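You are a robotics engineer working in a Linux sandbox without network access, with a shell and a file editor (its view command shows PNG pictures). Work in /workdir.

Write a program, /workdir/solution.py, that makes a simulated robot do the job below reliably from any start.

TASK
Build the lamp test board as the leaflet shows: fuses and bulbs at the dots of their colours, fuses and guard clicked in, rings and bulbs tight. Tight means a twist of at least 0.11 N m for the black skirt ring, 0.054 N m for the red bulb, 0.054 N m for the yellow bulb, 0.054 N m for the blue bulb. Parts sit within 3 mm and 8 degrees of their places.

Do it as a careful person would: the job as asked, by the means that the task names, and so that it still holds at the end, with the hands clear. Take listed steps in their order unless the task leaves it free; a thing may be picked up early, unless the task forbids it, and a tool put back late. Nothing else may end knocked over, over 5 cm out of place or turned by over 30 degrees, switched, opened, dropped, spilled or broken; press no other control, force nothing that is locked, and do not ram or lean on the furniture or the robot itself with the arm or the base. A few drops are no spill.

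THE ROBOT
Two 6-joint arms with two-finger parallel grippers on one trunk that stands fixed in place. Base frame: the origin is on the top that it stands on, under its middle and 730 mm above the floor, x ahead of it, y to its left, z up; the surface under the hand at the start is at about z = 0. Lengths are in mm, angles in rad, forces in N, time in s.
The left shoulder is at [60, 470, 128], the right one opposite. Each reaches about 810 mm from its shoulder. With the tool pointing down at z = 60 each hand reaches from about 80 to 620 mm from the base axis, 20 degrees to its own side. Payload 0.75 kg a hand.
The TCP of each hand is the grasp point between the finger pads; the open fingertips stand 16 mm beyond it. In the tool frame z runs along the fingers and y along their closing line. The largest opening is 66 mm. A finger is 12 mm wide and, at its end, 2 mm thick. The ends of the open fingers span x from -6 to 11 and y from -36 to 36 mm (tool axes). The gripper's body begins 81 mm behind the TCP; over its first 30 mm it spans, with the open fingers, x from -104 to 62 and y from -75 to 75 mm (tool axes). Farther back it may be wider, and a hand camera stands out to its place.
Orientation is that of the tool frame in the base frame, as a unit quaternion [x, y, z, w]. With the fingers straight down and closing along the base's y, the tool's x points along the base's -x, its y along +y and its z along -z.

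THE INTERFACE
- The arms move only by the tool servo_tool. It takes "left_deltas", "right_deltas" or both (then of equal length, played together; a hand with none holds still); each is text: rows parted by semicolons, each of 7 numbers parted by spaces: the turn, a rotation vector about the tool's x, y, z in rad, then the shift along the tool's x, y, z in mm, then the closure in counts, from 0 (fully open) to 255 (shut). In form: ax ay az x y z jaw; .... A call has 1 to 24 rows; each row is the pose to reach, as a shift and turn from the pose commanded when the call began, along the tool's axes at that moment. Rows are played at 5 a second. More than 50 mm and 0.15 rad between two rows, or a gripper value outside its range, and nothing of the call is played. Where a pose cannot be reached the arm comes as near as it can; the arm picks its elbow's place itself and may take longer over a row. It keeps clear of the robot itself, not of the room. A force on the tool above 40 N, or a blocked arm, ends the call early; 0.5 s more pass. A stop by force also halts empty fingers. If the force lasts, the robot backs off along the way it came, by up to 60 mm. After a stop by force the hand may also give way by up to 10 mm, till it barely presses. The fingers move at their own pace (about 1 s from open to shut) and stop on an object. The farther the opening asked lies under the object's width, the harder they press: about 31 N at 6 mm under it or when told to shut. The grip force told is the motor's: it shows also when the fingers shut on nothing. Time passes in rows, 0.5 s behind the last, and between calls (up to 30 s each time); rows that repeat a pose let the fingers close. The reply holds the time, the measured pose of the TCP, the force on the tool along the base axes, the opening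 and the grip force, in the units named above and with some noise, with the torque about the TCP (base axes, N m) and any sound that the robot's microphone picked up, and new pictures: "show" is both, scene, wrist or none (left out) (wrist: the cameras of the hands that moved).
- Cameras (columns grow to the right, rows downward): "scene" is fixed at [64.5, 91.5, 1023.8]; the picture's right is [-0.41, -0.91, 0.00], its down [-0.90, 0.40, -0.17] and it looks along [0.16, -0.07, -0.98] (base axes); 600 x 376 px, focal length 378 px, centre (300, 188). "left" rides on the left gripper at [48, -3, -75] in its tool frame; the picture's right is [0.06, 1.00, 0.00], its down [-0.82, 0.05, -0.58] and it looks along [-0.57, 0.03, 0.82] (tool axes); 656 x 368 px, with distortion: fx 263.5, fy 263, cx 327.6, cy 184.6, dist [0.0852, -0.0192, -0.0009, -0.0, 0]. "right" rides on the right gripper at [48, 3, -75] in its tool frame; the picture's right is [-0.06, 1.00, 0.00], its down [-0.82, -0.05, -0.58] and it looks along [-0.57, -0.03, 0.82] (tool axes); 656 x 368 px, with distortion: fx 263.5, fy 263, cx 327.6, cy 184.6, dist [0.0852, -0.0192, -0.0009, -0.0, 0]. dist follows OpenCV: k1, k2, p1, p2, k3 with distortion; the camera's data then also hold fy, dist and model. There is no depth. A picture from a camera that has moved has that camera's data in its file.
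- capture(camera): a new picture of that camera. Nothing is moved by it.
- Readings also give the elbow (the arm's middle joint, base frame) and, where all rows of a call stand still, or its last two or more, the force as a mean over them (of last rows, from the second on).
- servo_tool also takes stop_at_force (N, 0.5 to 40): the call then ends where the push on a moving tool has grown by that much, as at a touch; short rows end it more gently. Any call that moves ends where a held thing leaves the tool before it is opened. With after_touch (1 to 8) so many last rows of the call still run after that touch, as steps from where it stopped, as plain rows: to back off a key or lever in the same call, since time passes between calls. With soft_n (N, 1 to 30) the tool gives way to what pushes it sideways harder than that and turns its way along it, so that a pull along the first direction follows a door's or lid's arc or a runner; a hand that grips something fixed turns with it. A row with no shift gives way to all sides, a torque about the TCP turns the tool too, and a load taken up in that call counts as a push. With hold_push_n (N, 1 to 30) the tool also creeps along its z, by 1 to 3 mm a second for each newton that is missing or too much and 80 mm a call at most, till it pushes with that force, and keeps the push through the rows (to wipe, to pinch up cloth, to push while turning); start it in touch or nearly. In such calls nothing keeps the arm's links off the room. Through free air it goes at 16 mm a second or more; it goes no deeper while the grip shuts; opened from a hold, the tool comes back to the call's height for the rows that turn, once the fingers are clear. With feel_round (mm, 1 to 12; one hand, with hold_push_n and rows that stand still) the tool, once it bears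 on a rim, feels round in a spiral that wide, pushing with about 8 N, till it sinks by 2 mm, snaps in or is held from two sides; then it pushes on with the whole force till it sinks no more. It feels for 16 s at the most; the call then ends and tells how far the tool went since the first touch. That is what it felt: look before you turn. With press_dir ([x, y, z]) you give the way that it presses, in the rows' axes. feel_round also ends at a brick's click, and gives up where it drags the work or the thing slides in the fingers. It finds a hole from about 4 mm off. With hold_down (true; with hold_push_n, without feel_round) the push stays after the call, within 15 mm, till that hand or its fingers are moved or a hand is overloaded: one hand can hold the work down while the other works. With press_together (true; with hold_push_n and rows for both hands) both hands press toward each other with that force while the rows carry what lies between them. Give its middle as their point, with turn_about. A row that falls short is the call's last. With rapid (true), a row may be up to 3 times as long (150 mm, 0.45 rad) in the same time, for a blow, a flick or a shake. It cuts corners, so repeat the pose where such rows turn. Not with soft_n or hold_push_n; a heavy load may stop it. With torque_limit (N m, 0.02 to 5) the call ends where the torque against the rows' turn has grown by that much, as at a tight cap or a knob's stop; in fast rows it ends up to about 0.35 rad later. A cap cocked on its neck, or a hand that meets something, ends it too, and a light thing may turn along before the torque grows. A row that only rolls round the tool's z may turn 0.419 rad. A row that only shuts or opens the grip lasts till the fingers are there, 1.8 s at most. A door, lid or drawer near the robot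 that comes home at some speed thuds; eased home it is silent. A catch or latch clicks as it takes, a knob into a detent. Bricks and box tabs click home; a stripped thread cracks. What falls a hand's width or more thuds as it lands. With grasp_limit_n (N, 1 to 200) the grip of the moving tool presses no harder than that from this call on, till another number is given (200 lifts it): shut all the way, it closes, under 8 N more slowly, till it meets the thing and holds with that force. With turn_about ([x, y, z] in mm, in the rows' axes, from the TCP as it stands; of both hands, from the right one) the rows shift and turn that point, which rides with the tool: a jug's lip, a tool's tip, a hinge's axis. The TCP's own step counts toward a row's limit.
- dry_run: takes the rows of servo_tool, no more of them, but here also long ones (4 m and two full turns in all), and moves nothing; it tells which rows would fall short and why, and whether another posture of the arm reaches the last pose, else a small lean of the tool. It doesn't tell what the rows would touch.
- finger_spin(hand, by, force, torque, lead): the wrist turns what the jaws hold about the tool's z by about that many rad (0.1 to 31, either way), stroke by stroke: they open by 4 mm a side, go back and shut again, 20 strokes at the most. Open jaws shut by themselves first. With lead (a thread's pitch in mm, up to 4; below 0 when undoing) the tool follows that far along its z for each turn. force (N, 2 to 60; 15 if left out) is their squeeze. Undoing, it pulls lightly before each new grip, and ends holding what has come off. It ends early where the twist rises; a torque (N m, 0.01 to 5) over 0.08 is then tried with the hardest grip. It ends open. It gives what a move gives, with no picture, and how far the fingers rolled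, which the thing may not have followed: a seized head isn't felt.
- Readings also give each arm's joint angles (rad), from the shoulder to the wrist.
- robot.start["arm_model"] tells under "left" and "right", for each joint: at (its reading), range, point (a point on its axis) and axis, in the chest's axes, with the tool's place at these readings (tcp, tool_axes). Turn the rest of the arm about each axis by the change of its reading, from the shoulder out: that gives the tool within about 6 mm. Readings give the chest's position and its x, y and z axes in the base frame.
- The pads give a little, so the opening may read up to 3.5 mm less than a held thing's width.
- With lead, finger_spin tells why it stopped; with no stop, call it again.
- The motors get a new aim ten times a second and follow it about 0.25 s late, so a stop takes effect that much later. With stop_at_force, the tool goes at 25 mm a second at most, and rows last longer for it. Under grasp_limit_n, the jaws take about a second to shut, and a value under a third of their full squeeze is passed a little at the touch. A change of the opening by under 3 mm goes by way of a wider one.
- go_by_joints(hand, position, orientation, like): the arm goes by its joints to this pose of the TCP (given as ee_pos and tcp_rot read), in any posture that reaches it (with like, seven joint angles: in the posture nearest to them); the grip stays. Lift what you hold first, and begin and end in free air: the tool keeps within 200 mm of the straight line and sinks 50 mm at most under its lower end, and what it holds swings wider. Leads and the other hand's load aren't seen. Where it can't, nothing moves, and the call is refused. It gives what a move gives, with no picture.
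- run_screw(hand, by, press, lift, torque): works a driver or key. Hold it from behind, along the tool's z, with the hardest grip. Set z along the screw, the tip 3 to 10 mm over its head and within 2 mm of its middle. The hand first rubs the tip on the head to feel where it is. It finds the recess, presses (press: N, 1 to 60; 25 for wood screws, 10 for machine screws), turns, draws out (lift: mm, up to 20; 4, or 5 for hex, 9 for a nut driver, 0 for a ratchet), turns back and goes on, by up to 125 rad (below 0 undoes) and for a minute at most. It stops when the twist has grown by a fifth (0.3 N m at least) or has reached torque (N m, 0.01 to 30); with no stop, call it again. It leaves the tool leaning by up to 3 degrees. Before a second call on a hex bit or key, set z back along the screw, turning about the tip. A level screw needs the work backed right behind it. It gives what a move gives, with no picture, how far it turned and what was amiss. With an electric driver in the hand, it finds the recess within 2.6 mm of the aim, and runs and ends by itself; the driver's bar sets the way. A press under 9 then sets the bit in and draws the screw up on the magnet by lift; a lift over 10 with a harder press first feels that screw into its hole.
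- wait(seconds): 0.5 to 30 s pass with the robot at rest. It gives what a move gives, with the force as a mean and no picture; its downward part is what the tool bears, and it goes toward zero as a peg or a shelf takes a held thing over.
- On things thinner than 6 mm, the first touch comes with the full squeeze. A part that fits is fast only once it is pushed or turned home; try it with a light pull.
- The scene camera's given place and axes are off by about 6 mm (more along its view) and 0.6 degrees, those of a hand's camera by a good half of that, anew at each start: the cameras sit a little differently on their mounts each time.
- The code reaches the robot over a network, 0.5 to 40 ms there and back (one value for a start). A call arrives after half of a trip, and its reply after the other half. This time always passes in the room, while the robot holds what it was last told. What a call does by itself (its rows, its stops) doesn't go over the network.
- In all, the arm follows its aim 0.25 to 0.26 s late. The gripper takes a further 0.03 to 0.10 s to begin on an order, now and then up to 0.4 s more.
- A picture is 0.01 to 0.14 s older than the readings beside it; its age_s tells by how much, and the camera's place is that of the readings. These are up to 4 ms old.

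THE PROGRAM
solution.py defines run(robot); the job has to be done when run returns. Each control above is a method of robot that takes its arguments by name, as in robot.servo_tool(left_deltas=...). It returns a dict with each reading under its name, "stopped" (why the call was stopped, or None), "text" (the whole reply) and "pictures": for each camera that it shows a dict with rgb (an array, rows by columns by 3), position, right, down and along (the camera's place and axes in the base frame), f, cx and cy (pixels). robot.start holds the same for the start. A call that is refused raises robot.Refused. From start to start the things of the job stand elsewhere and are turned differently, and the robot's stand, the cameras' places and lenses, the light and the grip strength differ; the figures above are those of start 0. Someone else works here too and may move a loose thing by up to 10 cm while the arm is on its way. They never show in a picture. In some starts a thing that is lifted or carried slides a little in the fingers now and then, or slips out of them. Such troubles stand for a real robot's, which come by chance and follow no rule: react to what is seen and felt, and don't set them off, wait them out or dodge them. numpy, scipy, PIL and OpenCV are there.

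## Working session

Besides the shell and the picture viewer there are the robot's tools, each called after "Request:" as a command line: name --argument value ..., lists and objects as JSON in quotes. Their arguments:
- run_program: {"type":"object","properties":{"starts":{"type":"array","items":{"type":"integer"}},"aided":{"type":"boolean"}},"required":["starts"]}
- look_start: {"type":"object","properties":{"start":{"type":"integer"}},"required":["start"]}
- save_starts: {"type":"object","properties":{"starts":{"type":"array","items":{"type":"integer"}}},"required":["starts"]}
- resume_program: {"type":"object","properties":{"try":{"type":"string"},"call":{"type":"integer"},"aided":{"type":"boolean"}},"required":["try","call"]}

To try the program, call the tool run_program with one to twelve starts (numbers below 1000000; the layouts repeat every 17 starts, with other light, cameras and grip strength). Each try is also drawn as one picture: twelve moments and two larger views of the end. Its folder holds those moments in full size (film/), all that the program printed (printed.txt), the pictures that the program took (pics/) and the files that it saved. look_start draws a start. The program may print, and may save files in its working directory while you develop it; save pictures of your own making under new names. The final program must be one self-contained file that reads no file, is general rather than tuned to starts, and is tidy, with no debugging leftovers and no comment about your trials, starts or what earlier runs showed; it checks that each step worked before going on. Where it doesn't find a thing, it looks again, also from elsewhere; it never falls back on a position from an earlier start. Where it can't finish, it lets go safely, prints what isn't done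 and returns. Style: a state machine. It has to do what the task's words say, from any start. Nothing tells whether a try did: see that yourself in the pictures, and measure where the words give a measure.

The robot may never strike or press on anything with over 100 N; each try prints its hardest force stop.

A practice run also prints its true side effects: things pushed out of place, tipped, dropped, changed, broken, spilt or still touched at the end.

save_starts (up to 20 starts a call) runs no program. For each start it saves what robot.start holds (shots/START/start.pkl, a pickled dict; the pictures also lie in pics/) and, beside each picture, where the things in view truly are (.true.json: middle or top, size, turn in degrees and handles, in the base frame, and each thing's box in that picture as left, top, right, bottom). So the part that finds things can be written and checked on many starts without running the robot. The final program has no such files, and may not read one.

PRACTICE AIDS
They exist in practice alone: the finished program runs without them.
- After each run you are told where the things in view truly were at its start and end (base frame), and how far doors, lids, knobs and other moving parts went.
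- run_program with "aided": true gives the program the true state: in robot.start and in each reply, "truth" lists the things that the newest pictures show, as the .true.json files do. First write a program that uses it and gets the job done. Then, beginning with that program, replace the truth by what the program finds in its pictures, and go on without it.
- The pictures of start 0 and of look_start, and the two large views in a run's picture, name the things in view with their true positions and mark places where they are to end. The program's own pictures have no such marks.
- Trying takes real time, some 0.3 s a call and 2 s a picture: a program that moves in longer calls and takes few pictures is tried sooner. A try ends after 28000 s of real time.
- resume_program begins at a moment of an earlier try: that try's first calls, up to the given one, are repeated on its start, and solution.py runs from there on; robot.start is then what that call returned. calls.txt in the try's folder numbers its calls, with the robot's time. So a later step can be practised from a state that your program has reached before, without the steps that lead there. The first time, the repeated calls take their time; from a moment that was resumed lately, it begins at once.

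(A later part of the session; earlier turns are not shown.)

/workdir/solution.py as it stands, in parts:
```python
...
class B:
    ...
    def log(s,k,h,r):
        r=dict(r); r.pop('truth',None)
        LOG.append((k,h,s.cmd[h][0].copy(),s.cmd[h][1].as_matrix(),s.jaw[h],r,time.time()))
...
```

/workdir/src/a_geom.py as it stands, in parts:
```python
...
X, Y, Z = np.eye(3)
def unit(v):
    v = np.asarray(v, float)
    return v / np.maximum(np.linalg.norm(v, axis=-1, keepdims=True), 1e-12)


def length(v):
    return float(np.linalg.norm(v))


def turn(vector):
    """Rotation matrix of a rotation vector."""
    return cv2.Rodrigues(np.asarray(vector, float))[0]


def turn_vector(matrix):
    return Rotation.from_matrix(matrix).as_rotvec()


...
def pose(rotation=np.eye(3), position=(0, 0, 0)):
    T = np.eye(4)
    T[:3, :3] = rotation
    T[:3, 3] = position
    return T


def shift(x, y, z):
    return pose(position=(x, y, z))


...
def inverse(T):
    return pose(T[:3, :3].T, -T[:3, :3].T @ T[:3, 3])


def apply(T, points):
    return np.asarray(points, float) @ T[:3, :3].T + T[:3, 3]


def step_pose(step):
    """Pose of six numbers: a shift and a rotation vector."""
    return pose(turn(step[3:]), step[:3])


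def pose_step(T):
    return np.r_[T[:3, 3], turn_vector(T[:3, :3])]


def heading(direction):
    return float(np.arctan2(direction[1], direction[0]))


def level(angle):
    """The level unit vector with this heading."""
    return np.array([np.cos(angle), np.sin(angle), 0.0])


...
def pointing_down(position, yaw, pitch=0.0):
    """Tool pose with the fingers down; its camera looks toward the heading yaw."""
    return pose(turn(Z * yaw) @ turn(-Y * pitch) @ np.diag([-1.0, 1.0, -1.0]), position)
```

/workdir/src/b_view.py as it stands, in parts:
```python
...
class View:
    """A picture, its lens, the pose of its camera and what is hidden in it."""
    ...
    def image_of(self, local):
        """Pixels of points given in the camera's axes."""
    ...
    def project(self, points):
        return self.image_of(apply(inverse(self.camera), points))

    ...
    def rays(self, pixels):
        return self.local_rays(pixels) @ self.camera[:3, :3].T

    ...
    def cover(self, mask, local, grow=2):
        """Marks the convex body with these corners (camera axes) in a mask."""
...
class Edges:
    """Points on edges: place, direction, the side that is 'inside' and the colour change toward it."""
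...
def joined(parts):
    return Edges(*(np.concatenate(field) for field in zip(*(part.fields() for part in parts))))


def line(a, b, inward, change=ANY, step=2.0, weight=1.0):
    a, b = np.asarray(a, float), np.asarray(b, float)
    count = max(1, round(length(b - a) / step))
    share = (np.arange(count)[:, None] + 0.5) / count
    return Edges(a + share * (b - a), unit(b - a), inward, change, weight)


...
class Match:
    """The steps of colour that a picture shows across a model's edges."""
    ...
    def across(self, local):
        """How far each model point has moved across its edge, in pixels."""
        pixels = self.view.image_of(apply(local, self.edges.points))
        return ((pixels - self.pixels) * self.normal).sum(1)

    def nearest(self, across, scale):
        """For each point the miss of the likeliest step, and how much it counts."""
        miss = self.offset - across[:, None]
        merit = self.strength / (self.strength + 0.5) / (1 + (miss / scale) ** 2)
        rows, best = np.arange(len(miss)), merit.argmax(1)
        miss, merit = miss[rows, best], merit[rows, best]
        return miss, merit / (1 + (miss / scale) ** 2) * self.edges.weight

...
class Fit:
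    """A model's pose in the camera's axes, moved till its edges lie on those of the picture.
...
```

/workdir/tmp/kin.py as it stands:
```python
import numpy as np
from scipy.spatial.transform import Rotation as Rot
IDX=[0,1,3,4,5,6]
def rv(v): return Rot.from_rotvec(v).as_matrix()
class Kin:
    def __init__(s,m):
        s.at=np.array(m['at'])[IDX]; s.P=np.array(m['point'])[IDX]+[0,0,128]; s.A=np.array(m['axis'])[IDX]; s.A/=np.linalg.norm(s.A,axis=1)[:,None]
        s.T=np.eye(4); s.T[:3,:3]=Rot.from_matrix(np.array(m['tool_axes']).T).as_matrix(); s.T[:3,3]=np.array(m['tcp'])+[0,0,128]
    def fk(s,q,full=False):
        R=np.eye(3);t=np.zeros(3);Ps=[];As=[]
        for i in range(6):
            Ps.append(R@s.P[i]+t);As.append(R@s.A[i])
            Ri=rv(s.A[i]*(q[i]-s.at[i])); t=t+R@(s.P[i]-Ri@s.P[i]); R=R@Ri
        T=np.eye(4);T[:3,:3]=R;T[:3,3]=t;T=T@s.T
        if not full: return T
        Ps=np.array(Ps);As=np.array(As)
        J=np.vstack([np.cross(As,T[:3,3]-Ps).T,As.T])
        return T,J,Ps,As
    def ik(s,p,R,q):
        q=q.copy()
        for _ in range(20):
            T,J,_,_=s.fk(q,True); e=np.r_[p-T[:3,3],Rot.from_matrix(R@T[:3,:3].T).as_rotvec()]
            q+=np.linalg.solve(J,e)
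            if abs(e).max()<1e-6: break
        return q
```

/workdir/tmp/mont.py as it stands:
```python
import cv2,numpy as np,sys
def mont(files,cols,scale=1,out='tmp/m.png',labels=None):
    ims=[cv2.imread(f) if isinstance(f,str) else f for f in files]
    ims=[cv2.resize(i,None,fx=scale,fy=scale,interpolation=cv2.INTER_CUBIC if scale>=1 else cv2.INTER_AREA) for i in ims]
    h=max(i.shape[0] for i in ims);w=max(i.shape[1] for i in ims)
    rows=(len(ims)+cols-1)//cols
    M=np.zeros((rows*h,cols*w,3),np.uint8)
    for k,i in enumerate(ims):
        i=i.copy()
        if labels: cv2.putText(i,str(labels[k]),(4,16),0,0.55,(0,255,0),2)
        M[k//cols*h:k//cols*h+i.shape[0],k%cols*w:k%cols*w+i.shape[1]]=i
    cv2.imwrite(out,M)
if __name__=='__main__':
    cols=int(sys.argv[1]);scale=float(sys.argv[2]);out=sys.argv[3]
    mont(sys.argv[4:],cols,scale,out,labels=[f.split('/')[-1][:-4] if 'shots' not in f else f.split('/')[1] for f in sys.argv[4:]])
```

```bash
cd /workdir; rm -f tmp/a.png
cat > tmp/fing.py <<'E'
import sys,pickle; sys.path[:0]=['tmp','src']
from b_view import *
from ba2 import draw
from mont import mont
from scipy.optimize import least_squares
np.set_printoptions(precision=2,suppress=True,linewidth=200)
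def mount(h):
    s=1 if h=='left' else -1
    al=unit([-0.5744,0.0343*s,0.8178]); r=unit([0.06*s,0.998,0.0]); r=unit(r-al*(r@al))
    return pose(np.c_[r,np.cross(al,r),al],[48,-3*s,-75])
HE={('0','left'):[0.7,-1.3,2.8,-5.1,3.8,-10.3],('0','right'):[-1.4,3.3,-2.7,-8.,-2.8,3.6],('11','left'):[-4.1,0.2,3.9,-3.4,2.1,-7.1],('11','right'):[2.8,-2.9,1.6,3.9,4.2,-11.4],
('17','left'):[-4.3,-3.8,-2.7,-3.7,9.9,-7.4],('17','right'):[0.1,-0.2,-1.7,-9.1,0.2,10.],('28','left'):[0.7,-3.8,-4.2,-5.7,7.6,-0.8],('28','right'):[-0.8,-0.5,-3.6,-3.7,8.7,-6.1]}
def pts(p): 
    ax,ay,az,bx,by,cx,cy,a2x,a2y,ox,oy,bz=p
    return np.array([[ax,ay,az],[bx,by,bz],[cx,cy,-35],[a2x,a2y,16],[ox,oy,-10]])
def model(p,w):
    E=[]
    for s in (-1,1):
        A,B,C,A2,O=(pts(p)+[0,w/2,0])*[1,s,1]
        for a,b,n,inw,lo,hi in ((A,B,8,Y*s,.1,.9),(B,C,24,Y*s,.05,1),(A2,O,16,-X,.08,1)):
            sh=np.linspace(lo,hi,n)[:,None]; E.append(Edges(a+sh*(b-a),unit(b-a),inw,-unit([1,.6,.2])))
    return joined(E)
st,L=pickle.load(open(f'runs/004_start0/log.pkl','rb'))
v=View(st['pictures']['right']); he=np.array(HE['0','right']); v.camera=mount('right')@step_pose(np.r_[he[:3],he[3:]/1000])
def tri(obs):
    f=lambda P:np.concatenate([v.project((P+[0,w/2,0])*[1,s,1])-(np.array(u)+.5)/1.5+.5 for w,s,u in obs])
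    r=least_squares(f,[10,5,0.]); return r.x,np.abs(r.fun).max()
print('A',tri([(66,-1,(363,189)),(66,1,(632,173)),(40,-1,(416,187)),(40,1,(578,177))]))
print('B',tri([(66,-1,(371,222)),(66,1,(626,209)),(40,-1,(421,220)),(40,1,(575,211))]))
print('cyl inner top',tri([(40,-1,(220,267)),(40,1,(790,237)),(13.9,-1,(345,262)),(13.9,1,(640,246)),(0,-1,(438,258)),(0,1,(553,251))]))
print('cyl outer top',tri([(13.9,-1,(135,262)),(13.9,1,(860,226)),(0,-1,(245,256)),(0,1,(755,231))]))
print('cyl outer side',tri([(13.9,-1,(39,385)),(0,-1,(154,385)),(0,1,(854,360))]))
print('cyl outer low',tri([(13.9,-1,(54,444)),(0,-1,(163,428)),(0,1,(848,403))]))
print('notch',tri([(66,-1,(180,362)),(66,1,(838,337)),(40,-1,(288,357)),(40,1,(720,341))]))
def ln(obs,z0,z1):
    def f(x):
        o=[]
        for w,s,u in obs:
            a=np.array([x[0],(x[1]+w/2)*s,z0]);b=np.array([x[2],(x[3]+w/2)*s,z1]); e=v.camera[:3,3]
            o.append(263*unit(np.cross(a-e,b-e))@v.rays((np.array(u)+.5)/1.5-.5))
        return o
    r=least_squares(f,[0,1,0,3.]); return r.x
far=ln([(66,-1,(371,222)),(66,1,(626,209)),(66,-1,(261,551)),(66,1,(777,551)),(40,-1,(346,551)),(40,1,(690,551)),(40,-1,(421,220)),(40,1,(575,211))],16,-35)
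out=ln([(66,-1,(360,189)),(66,1,(637,173)),(66,-1,(100,269)),(66,1,(940,227)),(40,-1,(412,188)),(40,1,(582,177)),(40,-1,(200,260)),(40,1,(815,232)),(13.9,-1,(285,257)),(13.9,1,(715,238))],16,-10)
print(far,out)
par=np.array([6,0,16,-6,0,far[2],far[3],*out,16.])
cams=[]
for (run,h),he in HE.items():
    st,L=pickle.load(open(f'runs/004_start{run}/log.pkl','rb')); he=np.array(he)
    M0=mount(h)@step_pose(np.r_[he[:3],he[3:]/1000])
    cams.append([M0,M0,np.array([.3,.3,2.5,.002,.002,.01]),[(View(r['pictures'][h]),r[h+'_width']) for k,hh,p,R,jaw,r,t in L if k=='jaw' and hh==h and jaw<=200]])
for it in range(8):
    H=np.zeros((12,12));g=np.zeros(12);rs=[]
    for c in cams:
        M0,M,sp,vs=c
        for sub in range(3):
            A=np.diag(sp**-2.);x0=pose_step(M@inverse(M0));b=-x0/sp**2;C=np.zeros((12,6));G=np.zeros((12,12));gg=np.zeros(12)
            for v,w in vs:
                E=model(par,w); L0=inverse(M); m=Match(v,E,L0,[14,8,5,3,3,3,3,3][it]); a0=m.across(L0); miss,wt=m.nearest(a0,[8,4,2,1,1,.7,.7,.7][it]); wt=wt*4
                idx=[np.argmin(np.abs(E.points-p).sum(1)) for p in m.edges.points]
                Jp=np.stack([m.across(inverse(step_pose(e*1e-4)@M))/1e-4 for e in np.eye(6)],1)
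                Jg=np.stack([((v.image_of(apply(L0,model(par+1e-3*e,w).points[idx]))-m.pixels)*m.normal).sum(1)/1e-3 for e in np.eye(12)],1)
                A+=(Jp.T*wt)@Jp;b+=Jp.T@(wt*miss);C+=(Jg.T*wt)@Jp;G+=(Jg.T*wt)@Jg;gg+=Jg.T@(wt*miss);rs.append(np.median(abs(miss)))
            if sub<2: M=step_pose(np.linalg.solve(A,b))@M
        c[1]=M; Ai=np.linalg.inv(A);H+=G-C@Ai@C.T;g+=gg-C@Ai@b
    e=np.zeros(12);e[2]=1;e[11]=-1; H+=100*np.outer(e,e); g-=100*e*(e@par)
    par=par+np.linalg.solve(H+np.eye(12)*.01,g)
print(par,np.mean(rs))
for c in cams: print(pose_step(c[1]@inverse(c[0]))*[1,1,1,1e3,1e3,1e3],c[1][:3,3])
out=[]
for s in range(17):
    st=pickle.load(open(f'shots/{s}/start.pkl','rb'))
    for h in ('left','right'):
        v=View(st['pictures'][h]); M=mount(h); E=model(par,66)
        f=Fit(v,lambda eye:E,lambda x:inverse(M@step_pose(x)),[4,4,6,.008,.008,.008],(24,14,8,4,2.5)); out.append([*(inverse(f.local)[:3,3]-M[:3,3]),*f.values[3:]*1000,f.support])
out=np.array(out); print(out[::2].mean(0),out[1::2].mean(0),out.std(0),out[:,6].min(),np.sqrt(np.diag(f.covariance))*[1,1,1,1e3,1e3,1e3])
E
python3 tmp/fing.py
```

```text
A (array([ 8.37,  0.27, 15.29]), np.float64(1.2489258224555329))
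B (array([-0.65,  0.19, 14.69]), np.float64(0.7806842699321805))
cyl inner top (array([ 27.02,   6.07, -47.63]), np.float64(9.217467032763466))
cyl outer top (array([ 31.42,  19.02, -53.38]), np.float64(8.77083144027398))
cyl outer side (array([ 26.1 ,  23.03, -60.51]), np.float64(4.29498731013382))
cyl outer low (array([ 22.82,  23.14, -61.87]), np.float64(3.6868270548434907))
notch (array([ 10.48,   6.78, -43.6 ]), np.float64(1.8473222045417117))
[ -0.14   0.05 -19.06   5.08] [ 9.28 -3.03 13.21 12.85]
[-12.95   0.17  13.99  -1.7    0.12 -19.19   5.06   8.49   1.68  13.86  13.08  13.97] 0.12077730318238292
[ 0.25  0.23 -0.05 -1.64 -1.6   7.35] [ 47.87  -1.81 -71.94]
[-0.03  0.09  0.04  3.94 -0.19 -4.59] [ 46.93   1.72 -79.05]
[ 0.08  0.09 -0.28 -2.98 -0.41  4.61] [ 45.49  -6.86 -72.16]
[-0.08  0.02  0.53  3.17  0.11 15.5 ] [ 49.09   6.89 -71.48]
[-0.03  0.18 -0.3  -1.64 -0.52 10.45] [ 52.48  -6.96 -75.28]
[ 0.01  0.07  0.14  3.73  0.62 -1.82] [ 49.1    3.43 -76.15]
[-0.04 -0.01 -0.48 -3.46  0.94  8.64] [ 53.46  -2.44 -76.76]
[-0.17  0.08  0.49  3.61  0.56 17.8 ] [ 50.26   3.6  -77.18]
[ 0.02 -0.19  0.89 -3.43  2.98 -0.06  0.76] [-0.82  0.57  2.38 -4.05 -2.48  0.33  0.75] [2.32 1.83 5.48 3.42 5.3  3.78 0.12] 0.4479166666666667 [0.33 0.34 0.19 3.52 3.38 1.44]
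```

```bash
cd /workdir; sed -i 's/    e=np.zeros(12);e\[2\]=1/    H[0,0]+=1e4; g[0]+=1e4*(8.4-par[0]); e=np.zeros(12);e[2]=1/' tmp/fing.py; python3 tmp/fing.py | sed -n '9p;18p'; python3 - <<'E'
import sys,pickle; sys.path.insert(0,'tmp')
from kin import *
np.set_printoptions(precision=2,suppress=True,linewidth=200)
for run in ['0','11','17']:
  st,L=pickle.load(open(f'runs/004_start{run}/log.pkl','rb'))
  for h in ['left','right']:
    K=Kin(st['arm_model'][h]); rows=[];qp=None;rest=[]
    if run=='0':
        T,J,Ps,As=K.fk(np.zeros(6),True); print(Ps.ravel(),As.ravel(),T[:3].ravel())
    for n,(k,hh,p,R,jaw,r,t) in enumerate(L):
        if hh!=h: continue
        q=np.array(r[h+'_joint angles'])[IDX]; T,J,Ps,_=K.fk(q,True); qc=K.ik(p,R,q)
        if k=='jaw': rest.append(np.r_[q*1000,r[h+'_ee_pos'],r['pictures'][h]['position'],r['pictures'][h]['along']*1000,np.array(r[h+'_tcp_rot'])*2000])
        if qp is not None and k!='goto': rows.append((qc-q,q-qp,np.linalg.norm((Ps[2]-Ps[1])[:2])*np.sign(q[1]+.196),np.linalg.norm((Ps[4]-Ps[1])[:2]),k[:4]=='hyst'))
        qp=q
    if run=='0': print('rest',np.std(rest,0))
    s=''
    for j in range(6):
        R=[r for r in rows if abs(r[1][j])>(0.012 if not r[4] else 0.003)]
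        A=np.array([[1,np.sign(r[1][j])*(1-r[4]),np.sign(r[1][j])*r[4]]+([(r[3]-450)/100] if j in(1,2) else []) for r in R]); b=np.array([r[0][j]*1000 for r in R])
        x=np.linalg.lstsq(A,b,rcond=None)[0]; s+=f' j{j+1} {x.round(1)} {np.std(A@x-b):.1f}'
    print(run,h,s)
E
```

```text
[  8.4    0.01  15.31  -1.15  -0.05 -19.21   5.07   8.49   1.66  13.85  13.08  15.26] 0.0950281346285101
[ 0.03  0.02 -0.94 -3.56  2.43  1.36  0.93] [-1.09  0.69  0.76 -4.66 -3.61  0.61  0.97] [2.66 1.86 4.   3.4  4.72 3.   0.11] 0.4270833333333333 [0.32 0.3  0.14 3.29 3.14 1.06]
[ 60.   470.    80.    60.   470.   128.   119.46 470.   428.05 119.49 470.01 628.08 119.45 469.97 728.08 119.5  470.02 832.91] [ 0.  0. -1. -0.  1.  0. -0.  1. -0.  0. -0. -1. -0.  1. -0.  0. -0. -1.] [  1.     0.    -0.   119.42  -0.     1.     0.   470.     0.    -0.     1.   927.84]
rest [0.   1.37 1.63 0.   2.14 2.48 0.07 0.12 0.18 0.07 0.21 0.16 0.37 1.71 0.15 2.24 0.   0.75 0.94]
0 left  j1 [0.7 3.5 5.3] 1.5 j2 [-16.2  11.9  13.8  -8.8] 5.0 j3 [-11.1   8.1  10.    5.2] 8.1 j4 [1.2 2.8 0. ] 2.2 j5 [-0.   2.   2.2] 4.8 j6 [1.3 5.6 4.4] 2.7
[  60.   -470.     80.     60.   -470.    128.    119.53 -469.96  428.01  119.52 -469.96  628.01  119.51 -470.03  728.01  119.47 -469.97  832.73] [ 0.  0.  1.  0.  1.  0.  0.  1.  0. -0.  0.  1.  0.  1. -0. -0.  0.  1.] [   1.     -0.     -0.    119.43    0.      1.     -0.   -470.06    0.      0.      1.    927.76]
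rest [1.   1.37 1.   0.   0.9  0.37 0.17 0.43 0.8  0.08 0.28 0.72 0.86 1.8  0.5  0.75 0.   2.13 0.94]
0 right  j1 [-0.2  4.5  5.6] 2.2 j2 [-19.4  11.4  11.4  -4. ] 2.3 j3 [-10.    9.1   9.4  -3.5] 3.5 j4 [1.  2.1 0. ] 2.2 j5 [0.7 2.4 1.9] 3.0 j6 [0.1 4.9 3.9] 2.7
11 left  j1 [-0.9  4.7  6.3] 1.7 j2 [-17.5  12.9  13.4  -7.8] 2.2 j3 [-9.2  6.7  7.6  0.6] 3.6 j4 [-0.8  2.5  0. ] 2.6 j5 [-0.3  2.3  1.8] 2.7 j6 [-1.2  6.1  5.4] 2.6
11 right  j1 [-0.3  4.5  5.9] 1.9 j2 [-17.3  13.4  12.3  -6.1] 3.3 j3 [-11.8  10.5  10.2  -0.2] 4.3 j4 [1.4 1.8 0. ] 2.1 j5 [2.4 2.1 2.2] 3.1 j6 [-0.5  4.6  4.2] 2.3
17 left  j1 [-0.1  3.3  5.1] 1.7 j2 [-17.5  14.4  13.4  -6.2] 3.4 j3 [-9.2 10.   9.4  0.4] 5.8 j4 [0.8 1.7 0. ] 1.8 j5 [0.7 2.9 1.8] 4.0 j6 [0.1 5.  4.4] 1.8
17 right  j1 [0.2 4.1 5.8] 2.4 j2 [-18.4  12.4  11.4  -7.5] 2.6 j3 [-10.9   9.6   8.7   3.6] 3.5 j4 [0.3 2.  0. ] 1.9 j5 [3.  1.1 1.5] 3.5 j6 [1.  4.3 4.8] 2.6
```

```bash
cd /workdir; python3 - <<'E'
import sys,pickle; sys.path.insert(0,'tmp')
from kin import *
np.set_printoptions(precision=1,suppress=True,linewidth=200)
for run,h in [('0','left'),('11','right')]:
    st,L=pickle.load(open(f'runs/004_start{run}/log.pkl','rb'))
    K=Kin(st['arm_model'][h]); c=0
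    for n,(k,hh,p,R,jaw,r,t) in enumerate(L):
        if hh!=h: continue
        q=np.array(r[h+'_joint angles'])[IDX]; qc=K.ik(p,R,q)
        if k=='jaw' or (k=='hyst1' and run=='11' and (c:=c+1)<20) or k=='goto': print(k,r['clock'],q*1000,(qc-q)*1000,r[h+'_ee_pos'])
st,L=pickle.load(open(f'runs/004_start0/log.pkl','rb'))
for k,hh,p,R,jaw,r,t in L[1:6]+L[40:140:30]: print(r['clock'],r['right_joint angles'],r['right_ee_pos'],r['right_ft_force'])
print(L[0][5]['text'][-200:])
E
```

```text
goto 2.1 [ 290. -339. 1859.    0. 1642.  286.] [ -6.3 -18.3   2.9   0.3  -4.2  -3.2] [301.5, 398.3, 246.4]
jaw 63.0 [1187.  641. 1204.   -2. 1337. 1192.] [ -1.9 -37.8   4.6   2.8  -6.9  -8. ] [250.4, -0.9, 52.4]
jaw 64.5 [1187.  641. 1204.   -2. 1337. 1187.] [ -1.9 -37.8   4.6   2.8  -6.9  -3. ] [250.4, -0.7, 52.6]
jaw 66.0 [1187.  639. 1206.   -2. 1337. 1187.] [ -1.9 -35.8   2.6   2.8  -6.9  -3. ] [250.3, -0.6, 52.7]
jaw 67.5 [1187.  639. 1206.   -2. 1337. 1185.] [ -1.9 -35.8   2.6   2.8  -6.9  -1. ] [250.3, -0.5, 52.8]
jaw 69.1 [1187.  639. 1208.   -2. 1333. 1185.] [ -1.9 -35.8   0.6   2.8  -2.9  -1. ] [250.4, -0.6, 52.9]
jaw 70.6 [1187.  637. 1208.   -2. 1332. 1185.] [ -1.9 -33.8   0.6   2.8  -1.9  -1. ] [250.5, -0.7, 52.9]
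goto 2.9 [ 290. -342. 1861.    0. 1635.  291.] [ -6.2 -15.6   1.3   0.2   2.6  -8. ] [302.2, -397.9, 246.5]
jaw 200.7 [1143.  482. 1429.    2. 1243. 1140.] [ -4.7 -10.9   5.7  -1.2  -6.9  -2.8] [255.0, -40.2, 66.4]
jaw 202.2 [1143.  482. 1435.    2. 1239. 1140.] [ -4.7 -10.9  -0.3  -1.2  -2.9  -2.8] [254.8, -40.9, 64.9]
jaw 203.7 [1143.  482. 1435.    2. 1239. 1140.] [ -4.7 -10.9  -0.3  -1.2  -2.9  -2.8] [254.7, -41.3, 64.7]
jaw 205.2 [1143.  482. 1435.    2. 1241. 1140.] [ -4.7 -10.9  -0.3  -1.2  -4.9  -2.8] [254.7, -41.7, 64.6]
jaw 206.7 [1143.  482. 1436.    2. 1243. 1140.] [ -4.7 -10.9  -1.3  -1.2  -6.9  -2.8] [254.7, -42.1, 64.4]
jaw 208.2 [1143.  483. 1436.   -3. 1239. 1140.] [ -4.7 -11.9  -1.3   3.8  -2.9  -2.8] [255.9, -41.8, 64.3]
hyst1 232.7 [1204.  424. 1473.    0. 1267. 1204.] [ -5.   -6.9 -19.9   0.8   4.6  -6. ] [224.0, -43.1, 81.0]
hyst1 233.4 [1204.  431. 1464.    0. 1269. 1204.] [ -3.4  -7.7 -20.8   0.8   6.4  -4.5] [224.8, -41.1, 80.6]
hyst1 234.1 [1204.  435. 1457.    0. 1272. 1204.] [ -1.9  -5.6 -23.8   0.8   7.2  -2.9] [225.1, -40.0, 80.8]
hyst1 234.8 [1204.  442. 1445.    0. 1278. 1204.] [ -0.3  -6.4 -21.9   0.8   5.1  -1.4] [225.8, -38.1, 81.3]
hyst1 235.6 [1204.  450. 1435.    0. 1279. 1204.] [  1.2  -8.2 -22.1   0.8   8.    0.1] [226.9, -35.8, 80.1]
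hyst1 236.3 [1204.  456. 1426.    0. 1285. 1203.] [  2.7  -7.9 -23.3   0.8   6.    2.7] [227.5, -34.4, 80.3]
hyst1 237.0 [1204.  461. 1417.    0. 1288. 1204.] [  4.2  -6.6 -24.6   0.8   7.    3.2] [228.2, -33.0, 80.2]
hyst1 237.7 [1204.  466. 1407.    0. 1293. 1206.] [  5.7  -5.2 -25.    0.8   6.1   2.7] [228.6, -31.3, 80.6]
hyst1 238.4 [1204.  466. 1405.    0. 1293. 1206.] [  4.2 -11.6 -12.6   0.8   2.    1.2] [228.6, -31.1, 80.7]
hyst1 239.1 [1204.  466. 1407.    0. 1288. 1206.] [  2.7 -17.9  -4.3   0.8   3.   -0.3] [228.7, -31.0, 80.0]
hyst1 239.8 [1204.  466. 1414.    0. 1286. 1206.] [  1.2 -24.2  -1.1   0.8   1.   -1.9] [228.1, -32.0, 78.3]
hyst1 240.5 [1204.  466. 1424.    0. 1283. 1206.] [ -0.3 -30.4  -0.9   0.8   0.1  -3.4] [227.2, -34.6, 75.1]
hyst1 241.3 [1204.  461. 1435.    0. 1276. 1206.] [ -1.9 -31.6  -1.8   0.8   3.2  -4.9] [226.6, -36.1, 74.1]
hyst1 242.0 [1204.  456. 1445.    0. 1274. 1206.] [ -3.4 -32.7  -1.8   0.8   1.4  -6.5] [225.9, -37.9, 74.5]
hyst1 242.7 [1204.  449. 1456.    0. 1271. 1204.] [ -5.  -31.9  -2.9   0.8   0.6  -6. ] [225.1, -40.0, 74.7]
hyst1 243.4 [1204.  440. 1466.    0. 1267. 1204.] [ -6.6 -29.   -3.1   0.8   0.9  -7.6] [224.4, -41.8, 75.4]
hyst1 244.1 [1203.  435. 1478.    0. 1262. 1203.] [ -7.1 -30.1  -5.3   0.8   2.2  -8.2] [224.4, -44.0, 74.8]
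hyst1 244.8 [1203.  429. 1484.    0. 1260. 1203.] [ -8.8 -30.1  -1.6   0.8   0.6  -9.8] [224.0, -44.9, 75.4]
hyst1 245.5 [1199.  426. 1491.    0. 1257. 1199.] [ -6.4 -33.1   1.    0.8  -0.   -7.4] [225.3, -46.9, 75.3]
3.4 [0.288, -0.344, 0.0, 1.862, -0.002, 1.639, 0.286] [301.2, -399.0, 246.4] [6.0, 3.3, 3.5]
6.6 [0.288, -0.346, 0.0, 1.866, -0.002, 1.637, 0.284] [300.7, -399.1, 245.9] [4.8, 2.9, 3.4]
8.3 [0.288, -0.346, 0.0, 1.866, -0.002, 1.637, 0.284] [300.6, -399.0, 245.7] [4.7, 2.7, 3.3]
9.6 [0.288, -0.346, 0.0, 1.868, -0.002, 1.637, 0.284] [300.6, -399.1, 245.7] [3.6, 2.2, 3.2]
10.7 [0.288, -0.346, 0.0, 1.868, -0.002, 1.637, 0.284] [300.5, -399.1, 245.6] [4.5, 2.6, 2.1]
64.5 [0.284, -0.351, 0.0, 1.871, 0.0, 1.637, 0.283] [299.3, -400.1, 245.5] [-0.2, 0.5, 0.8]
89.5 [0.284, -0.353, 0.0, 1.871, 0.0, 1.637, 0.283] [299.3, -400.1, 245.8] [0.7, 0.8, 0.1]
111.1 [0.283, -0.353, 0.0, 1.871, 0.0, 1.637, 0.283] [299.2, -400.2, 245.9] [0.5, 1.0, -0.9]
132.6 [0.283, -0.353, 0.0, 1.871, 0.0, 1.637, 0.281] [299.2, -400.2, 245.9] [0.5, -0.3, 0.1]
 angles: [0.859, -0.009, 0.0, 1.426, -0.002, 1.745, 0.853]
right_elbow: [97.0, -426.8, 428.8]
chest position: [-0.2, -0.0, 127.9]
chest axes: [[1.0, 0.0001, 0.0], [-0.0001, 1.0, 0.0], [0.0, 0.0, 1.0]]
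```

```bash
cd /workdir
cat > src/c_arm.py <<'E'
from b_view import *

# ---------------------------------------------------------------- the arms

JOINTS = [0, 1, 3, 4, 5, 6]
OPEN = 66.0
FINGER_END = 16.0
STIFFNESS = np.array([43.0, 265.0, 227.0, 10.0, 37.0, 10.0]) * 1000  # N mm per rad
FRICTION = np.array([5.0, 12.0, 9.0, 1.5, 2.0, 4.5]) / 1000  # rad by which a moving joint trails its aim
ROW_SHIFT, ROW_TURN, ROWS_A_CALL = 40.0, 0.125, 24


class Trouble(Exception):
    """A step did not go as planned."""


class Chain:
    """The geometry of one arm."""

    def __init__(self, model, chest):
        at, points, axes = (np.array(model[key], float)[JOINTS] for key in ("at", "point", "axis"))
        self.limits = np.array(model["range"], float)[JOINTS]
        self.shoulder = points[1] + np.round(chest)
        self.sense = np.sign(axes[0, 2])
        upper = turn(-Y * at[1]) @ turn(-axes[0] * at[0]) @ (points[2] - points[1])
        self.upper = upper * [1, 0, 1]
        self.fore = length(points[4] - points[2])
        self.hand = length(model["tcp"] - points[4])

    def frames(self, q):
        """The tool's pose, and a point on each joint's axis with that axis."""
        links = (0 * Z, self.upper, self.fore * Z, 0 * Z, 0 * Z, self.hand * Z)
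        roll = self.sense * Z
        R, place, points, axes = np.eye(3), self.shoulder, [], []
        for angle, axis, link in zip(q, (roll, Y, Y, roll, Y, roll), links):
            points.append(place)
            axes.append(R @ axis)
            R = R @ turn(axis * angle)
            place = place + R @ link
        return pose(R, place), np.array(points), np.array(axes)

    def tool(self, q):
        return self.frames(q)[0]

    def jacobian(self, q):
        T, points, axes = self.frames(q)
        return np.vstack([np.cross(axes, T[:3, 3] - points).T, axes.T])

    def solve(self, T, margin=None):
        """Joint angles of a tool pose; with a margin, None unless they keep that far from their limits."""
        wrist = T[:3, 3] - self.hand * T[:3, 2] - self.shoulder
        span, upper = length(wrist), length(self.upper)
        cosine = (span ** 2 - upper ** 2 - self.fore ** 2) / (2 * upper * self.fore)
        bend = np.arccos(np.clip(cosine, -1, 1))
        crook = np.arctan2(self.upper[0], self.upper[2])
        lift = np.arctan2(self.fore * np.sin(bend), upper + self.fore * np.cos(bend))
        waist = heading(wrist)
        shoulder = np.arctan2(length(wrist[:2]), wrist[2]) - lift - crook
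        R = (turn(Z * waist) @ turn(Y * (shoulder + bend + crook))).T @ T[:3, :3]
        q = np.array([waist, shoulder, bend + crook, np.arctan2(R[1, 2], R[0, 2]),
                      np.arccos(np.clip(R[2, 2], -1, 1)), np.arctan2(R[2, 1], -R[2, 0])])
        q[[0, 3, 5]] *= self.sense
        if margin is None:
            return q
        free = np.all(q > self.limits[:, 0] + margin) and np.all(q < self.limits[:, 1] - margin)
        return q if free and bend > 0.25 + margin and q[4] > 0.2 + margin and abs(q[3]) < 1.9 else None

    def sag(self, q):
        """How far each joint's aim lies from the joint under the arm's own weight."""
        elbow = (turn(Y * q[1]) @ self.upper)[0]
        fore = self.fore * np.sin(q[1] + q[2])
        return np.array([0, -0.0572 * elbow - 0.0242 * fore, -0.036 * fore, 0, 0, 0]) / 1000


class Arm:
    """One arm with its gripper. Poses are true ones: the joints' zero offsets are allowed for."""

    def __init__(self, robot, name):
        start = robot.start
        self.robot, self.name = robot, name
        self.chain = Chain(start["arm_model"][name], start["chest position"])
        self.offsets = np.zeros(6)
        self.jaw = OPEN
        self.take(start)
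        self.told_mount = inverse(self.chain.tool(self.q)) @ View(start["pictures"][name]).told
        self.mount = self.told_mount
        self.lose_aim()

    def take(self, reply):
        def reading(key):
            return reply[f"{self.name}_{key}"]

        self.q = self.chain.solve(pose(Rotation.from_quat(reading("tcp_rot")).as_matrix(), reading("ee_pos")))
        self.width, self.grip = reading("width"), reading("grip_force")
        self.text = reply["text"]

    def lose_aim(self):
        """The commanded pose is no longer known exactly."""
        self.aim = self.q + self.chain.sag(self.q)
        self.way = np.zeros(6)
        self.aim_known = False

    def fix_aim(self):
        """In free air: commands the pose outright, so that it is known again."""
        if self.aim_known:
            return
        aim = self.q + self.chain.sag(self.q)
        T = self.chain.tool(aim)
        try:
            reply = self.robot.go_by_joints(hand=self.name, position=T[:3, 3].tolist(), like=np.insert(aim, 2, 0).tolist(),
                                            orientation=Rotation.from_matrix(T[:3, :3]).as_quat().tolist())
        except self.robot.Refused:
            return
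        self.take(reply)
        self.aim, self.aim_known = aim, not reply["stopped"]

    @property
    def tool(self):
        return self.chain.tool(self.q + self.offsets)

    def solve(self, T, margin=None):
        """Motor angles of a true tool pose."""
        q = self.chain.solve(T, margin)
        if q is None:
            return None
        q = q - self.offsets
        return q if margin is None else self.chain.solve(self.chain.tool(q), margin)

    def rows(self, aims):
        origin = inverse(self.chain.tool(self.aim))
        closure = int(np.clip(round((OPEN - self.jaw) / 0.26), 0, 255))
        steps = (pose_step(origin @ self.chain.tool(aim)) for aim in aims)
        return ";".join(" ".join(f"{v:.5f}" for v in (*s[3:], *s[:3])) + f" {closure}" for s in steps)

    def play(self, aims, **options):
        """Plays joint aims as rows."""
        rows, last = [], self.aim
        for aim in aims:
            step = pose_step(inverse(self.chain.tool(last)) @ self.chain.tool(aim))
            count = 1 + int(max(length(step[:3]) / 47, length(step[3:]) / 0.143))
            rows += [last + (aim - last) * (k + 1) / count for k in range(count)]
            last = aim
        for first in range(0, len(rows), ROWS_A_CALL):
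            part = rows[first:first + ROWS_A_CALL]
            reply = self.robot.servo_tool(**{f"{self.name}_deltas": self.rows(part)}, **options)
            self.take(reply)
            self.aim = part[-1]
            if reply["stopped"]:
                self.lose_aim()
                raise Trouble(f"the {self.name} arm stopped: {reply['stopped']}")

    def follow(self, path, rest=0):
        """Takes the motors through these angles, with aims that lead by the sag and the friction."""
        lead, last, begin = self.aim - self.q - self.chain.sag(self.q), self.q, self.q
        way, aims = self.way, []
        for q in path:
            step = q - last
            toward = np.sign(step) * FRICTION * 0.85 - lead
            turning = (np.sign(step) != way) & (toward * step > 0)
            lead = lead + np.clip(toward, *np.outer([-1, 1], np.abs(step) * np.where(turning, 12.0, 0.03)))
            way = np.where(np.sign(step) == way, way, 0)
            aims.append(q + self.chain.sag(q) + lead)
            last = q
        self.play(aims + aims[-1:] * rest)
        moved = (self.q - begin) * np.sign(step) > 0.0015
        self.way = np.where(moved & (lead * step > 0), np.sign(step), 0)

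    def straight(self, goal, pace=ROW_SHIFT):
        """Motor angles on the straight way to a pose, easing in and out."""
        here = self.tool
        move = pose_step(inverse(here) @ goal)
        count = int(np.ceil(1.3 * max(length(move[:3]) / pace, length(move[3:]) / ROW_TURN)
                            + min(length(move[:3]) / 8, 2.0)))
        speed = np.minimum(np.minimum(np.arange(count) + 1, 0.6 * (count - np.arange(count))), max(count / 4, 1.5))
        return [self.solve(here @ step_pose(move * share)) for share in np.cumsum(speed) / speed.sum()]

    def move(self, goal, pace=ROW_SHIFT, rest=0):
        self.follow(self.straight(goal, pace) or [self.q], rest)

    def settle(self, goal, within=0.3, height=1.0):
        """Trims the place of the tool; the last bit sideways by the wrist, which has the least friction."""
        for attempt in range(7):
            miss = goal[:3, 3] - self.tool[:3, 3]
            lean = length(turn_vector(goal[:3, :3] @ self.tool[:3, :3].T))
            along = miss @ goal[:3, 2]
            aside = miss - along * goal[:3, 2]
            if attempt < 3 and (length(aside) > max(1.8, within) or abs(along) > height or lean > 0.018):
                self.move(goal)
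            elif length(aside) > within:
                trim = np.linalg.lstsq(self.chain.jacobian(self.q + self.offsets)[:3, 3:5], aside, rcond=0.2)[0]
                self.play([self.aim + np.r_[0, 0, 0, trim, trim[0] * -np.cos(self.q[4])]])
            else:
                return

    def push_lead(self, force):
        """The lead of the aims that makes the tool push with this force."""
        return self.chain.jacobian(self.q + self.offsets)[:3].T @ force / STIFFNESS

    def set_jaw(self, opening, **options):
        self.jaw = opening
        self.play([self.aim] * 2, **options)
E
cat > src/d_fingers.py <<'E'
from c_arm import *

# ---------------------------------------------------------------- the fingers in their own camera

# Corners of a finger in the tool's axes; y counts from its inner face.
TIP_NEAR, TIP_FAR, TIP_OUTER = (8.4, 0, 15.3), (-1.15, 0, 15.3), (8.63, 1.97, 15.3)
ROOT_FAR, MIDDLE_OUTER = (-19.2, 5.07, -35), (13.85, 13.08, -10)
FINGER_BODIES = (
    np.array([TIP_NEAR, TIP_FAR, TIP_OUTER, (-1.2, 2, 15.3), (-32, 8.6, -70), (-32, 26, -70), (18.5, 23, -32),
              (19, 5, -38), (20, 26, -66), (20, 7, -66)]),
    np.array([(x, y, z) for y in (5.2, 24.5) for x, z in ((19, -38), (26.5, -45), (30, -50), (32, -55), (32, -60),
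                                                          (28, -66), (0, -80))]),
)


def on_fingers(points, width):
    return [(np.asarray(points, float) + Y * width / 2) * [1, side, 1] for side in (-1, 1)]


def finger_edges(width):
    darker = -unit([1, 0.6, 0.2])
    edges = []
    for side, (near, far, outer, root, middle) in zip(
            (-1, 1), on_fingers([TIP_NEAR, TIP_FAR, TIP_OUTER, ROOT_FAR, MIDDLE_OUTER], width)):
        edges += [line(near, far, side * Y, darker, 1.0)[1:-1], line(far, root, side * Y, darker)[1:],
                  line(outer, middle, -X, darker, 1.5)[1:]]
    return joined(edges)


def hide_fingers(view, mount, width, grow=2):
    for body in FINGER_BODIES:
        for corners in on_fingers(body, width):
            view.cover(view.hidden, apply(inverse(mount), corners), grow)


def fit_fingers(view, mount, width):
    """Fits the outline of the fingers; the values are the camera's step from this mount."""
    edges = finger_edges(width)
    spread = [5, 5, 7, 0.007, 0.007, 0.007]

    def place(values):
        return inverse(mount @ step_pose(values))

    starts = [np.r_[x, y, z, 0, 0, 0] for x in (-3, 3) for y in (-3, 3) for z in (-5, 5)]
    fits = [Fit(view, lambda eye: edges, place, spread, (20, 12, 6, 2.5), start=start) for start in starts]
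    return max(fits, key=lambda fit: fit.support)
E
mkdir -p dev; cat > dev/hooks.py <<'E'
import pickle, time, traceback
EVENTS = []
_logf = open('log.txt', 'w')
np.set_printoptions(precision=2, suppress=True, linewidth=200)
class Spy:
    def __init__(s, robot):
        s._r = robot; s.start = robot.start; s.Refused = robot.Refused; s.n = 0; s.pics = 0; s.clock = 0; s.truth = robot.start.get('truth')
        global SPY; SPY = s
    def __getattr__(s, name):
        def call(**kw):
            s.n += 1
            try: r = getattr(s._r, name)(**kw)
            except s.Refused as e:
                log('REFUSED', name, str(e)[:300]); raise
            s.pics += len(r.get('pictures', {})); s.clock = r.get('clock', s.clock); s.last = r
            if r.get('truth'): s.truth = r['truth']
            extra = [l for l in r['text'].split('\n') if not l.startswith(('clock', 'left_', 'right_', 'chest', 'left joints', 'right joints', 'taken'))]
            if extra and name != 'dry_run': log('  >', name, ' | '.join(extra)[:500])
            return r
        return call
def log(*a):
    _logf.write(f'[{SPY.n} p{SPY.pics} {SPY.clock:.0f}s] ' + ' '.join(f'{x:.2f}' if isinstance(x, (float, np.floating)) else str(x) for x in a) + '\n'); _logf.flush()
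def event(kind, **d): EVENTS.append(dict(kind=kind, n=SPY.n, pic=SPY.pics, **d))
def guarded(f, robot):
    t0 = time.time(); c0 = time.process_time(); spy = Spy(robot)
    try: f(spy)
    except Exception: log(traceback.format_exc()); print(traceback.format_exc()[-500:])
    log('real', time.time() - t0, 'cpu', time.process_time() - c0)
    pickle.dump(EVENTS, open('events.pkl', 'wb'))
E
cat > build.py <<'E'
import sys,glob,re
parts=[re.sub(r'^from [a-z]_\w+ import \*\n+','',open(f).read()) for f in sorted(glob.glob('src/[a-z]_*.py'))]
s='\n\n'.join(p.rstrip('\n')+'\n' for p in parts)
if len(sys.argv)>1:
    s=re.sub(r'(?m)^(\s*)#D ',r'\1',s)
    s+='\n\n'+open('dev/hooks.py').read()+'\n'+'\n'.join(open(f'dev/{a}.py').read() for a in sys.argv[1:])
else:
    s=re.sub(r'(?m)^\s*#D .*\n','',s)
open('solution.py','w').write(s); compile(s,'solution.py','exec'); print(len(s.split('\n')),'lines')
E
cat > dev/t1.py <<'E'
def main(robot):
    arms=[Arm(robot,n) for n in ('left','right')]; rng=np.random.default_rng(int(abs(robot.start['left_ee_pos'][0])*10))
    event('start',start={k:v for k,v in robot.start.items() if k!='pictures'})
    for a in arms:
        a.fix_aim(); log('fixed',a.aim_known,a.aim-a.q)
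        def play(aims,a=a,f=a.play,**kw):
            q0=a.q; f(aims,**kw); event('play',arm=a.name,q0=q0,q=a.q,aim=a.aim,aims=aims)
        a.play=play
    park=lambda s:pointing_down([300,470*s,260],0)
    for a,s in zip(arms,(1,-1)): a.move(park(s))
    robot.capture(camera='scene'); event('scene',truth=robot.truth)
    for a,s in zip(arms,(1,-1)):
        for p,yaw,pitch in (([380,380,230],0,-20),([380,150,230],0,-20),([230,130,230],0,-20),([100,200,230],-70,-15),([200,330,230],-20,-20)):
            T=pointing_down(np.array(p)*[1,s,1],np.radians(yaw*s),np.radians(pitch))
            log(a.solve(T,0.05)); a.move(T,rest=1); robot.capture(camera=a.name); event('view',arm=a.name,q=a.q,truth=robot.truth,mount=a.told_mount)
        for k in range(7):
            ang=-s*rng.uniform(0.5,1.2); r=[170,250,330,400,470,530,580][k]
            p=a.chain.shoulder*[1,1,0]+level(ang)*r; p[0]=min(p[0],330); p[1]=s*(470-np.sqrt(r*r-(p[0]-60)**2))
            T=pointing_down(p+Z*150,ang+rng.uniform(-1.5,1.5))
            if a.solve(T,0.02) is None: log('skip',r); continue
            a.move(T); out=[T[:3,3]-a.tool[:3,3]]
            T=shift(0,0,-30)@T; a.move(T); out.append(T[:3,3]-a.tool[:3,3]); n=robot.n; a.settle(T,0.3,2); out.append(T[:3,3]-a.tool[:3,3]); n=robot.n-n
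            for i in range(2): T=shift(0,0,-6)@T; a.move(T); out.append(T[:3,3]-a.tool[:3,3])
            log(a.name,r,n,*[o.round(1) for o in out],np.degrees(turn_vector(T[:3,:3]@a.tool[:3,:3].T)))
            a.move(shift(0,0,50)@T)
        a.move(park(s))
def run(robot): guarded(main,robot)
E
python3 build.py t1
```

```text
638 lines
```

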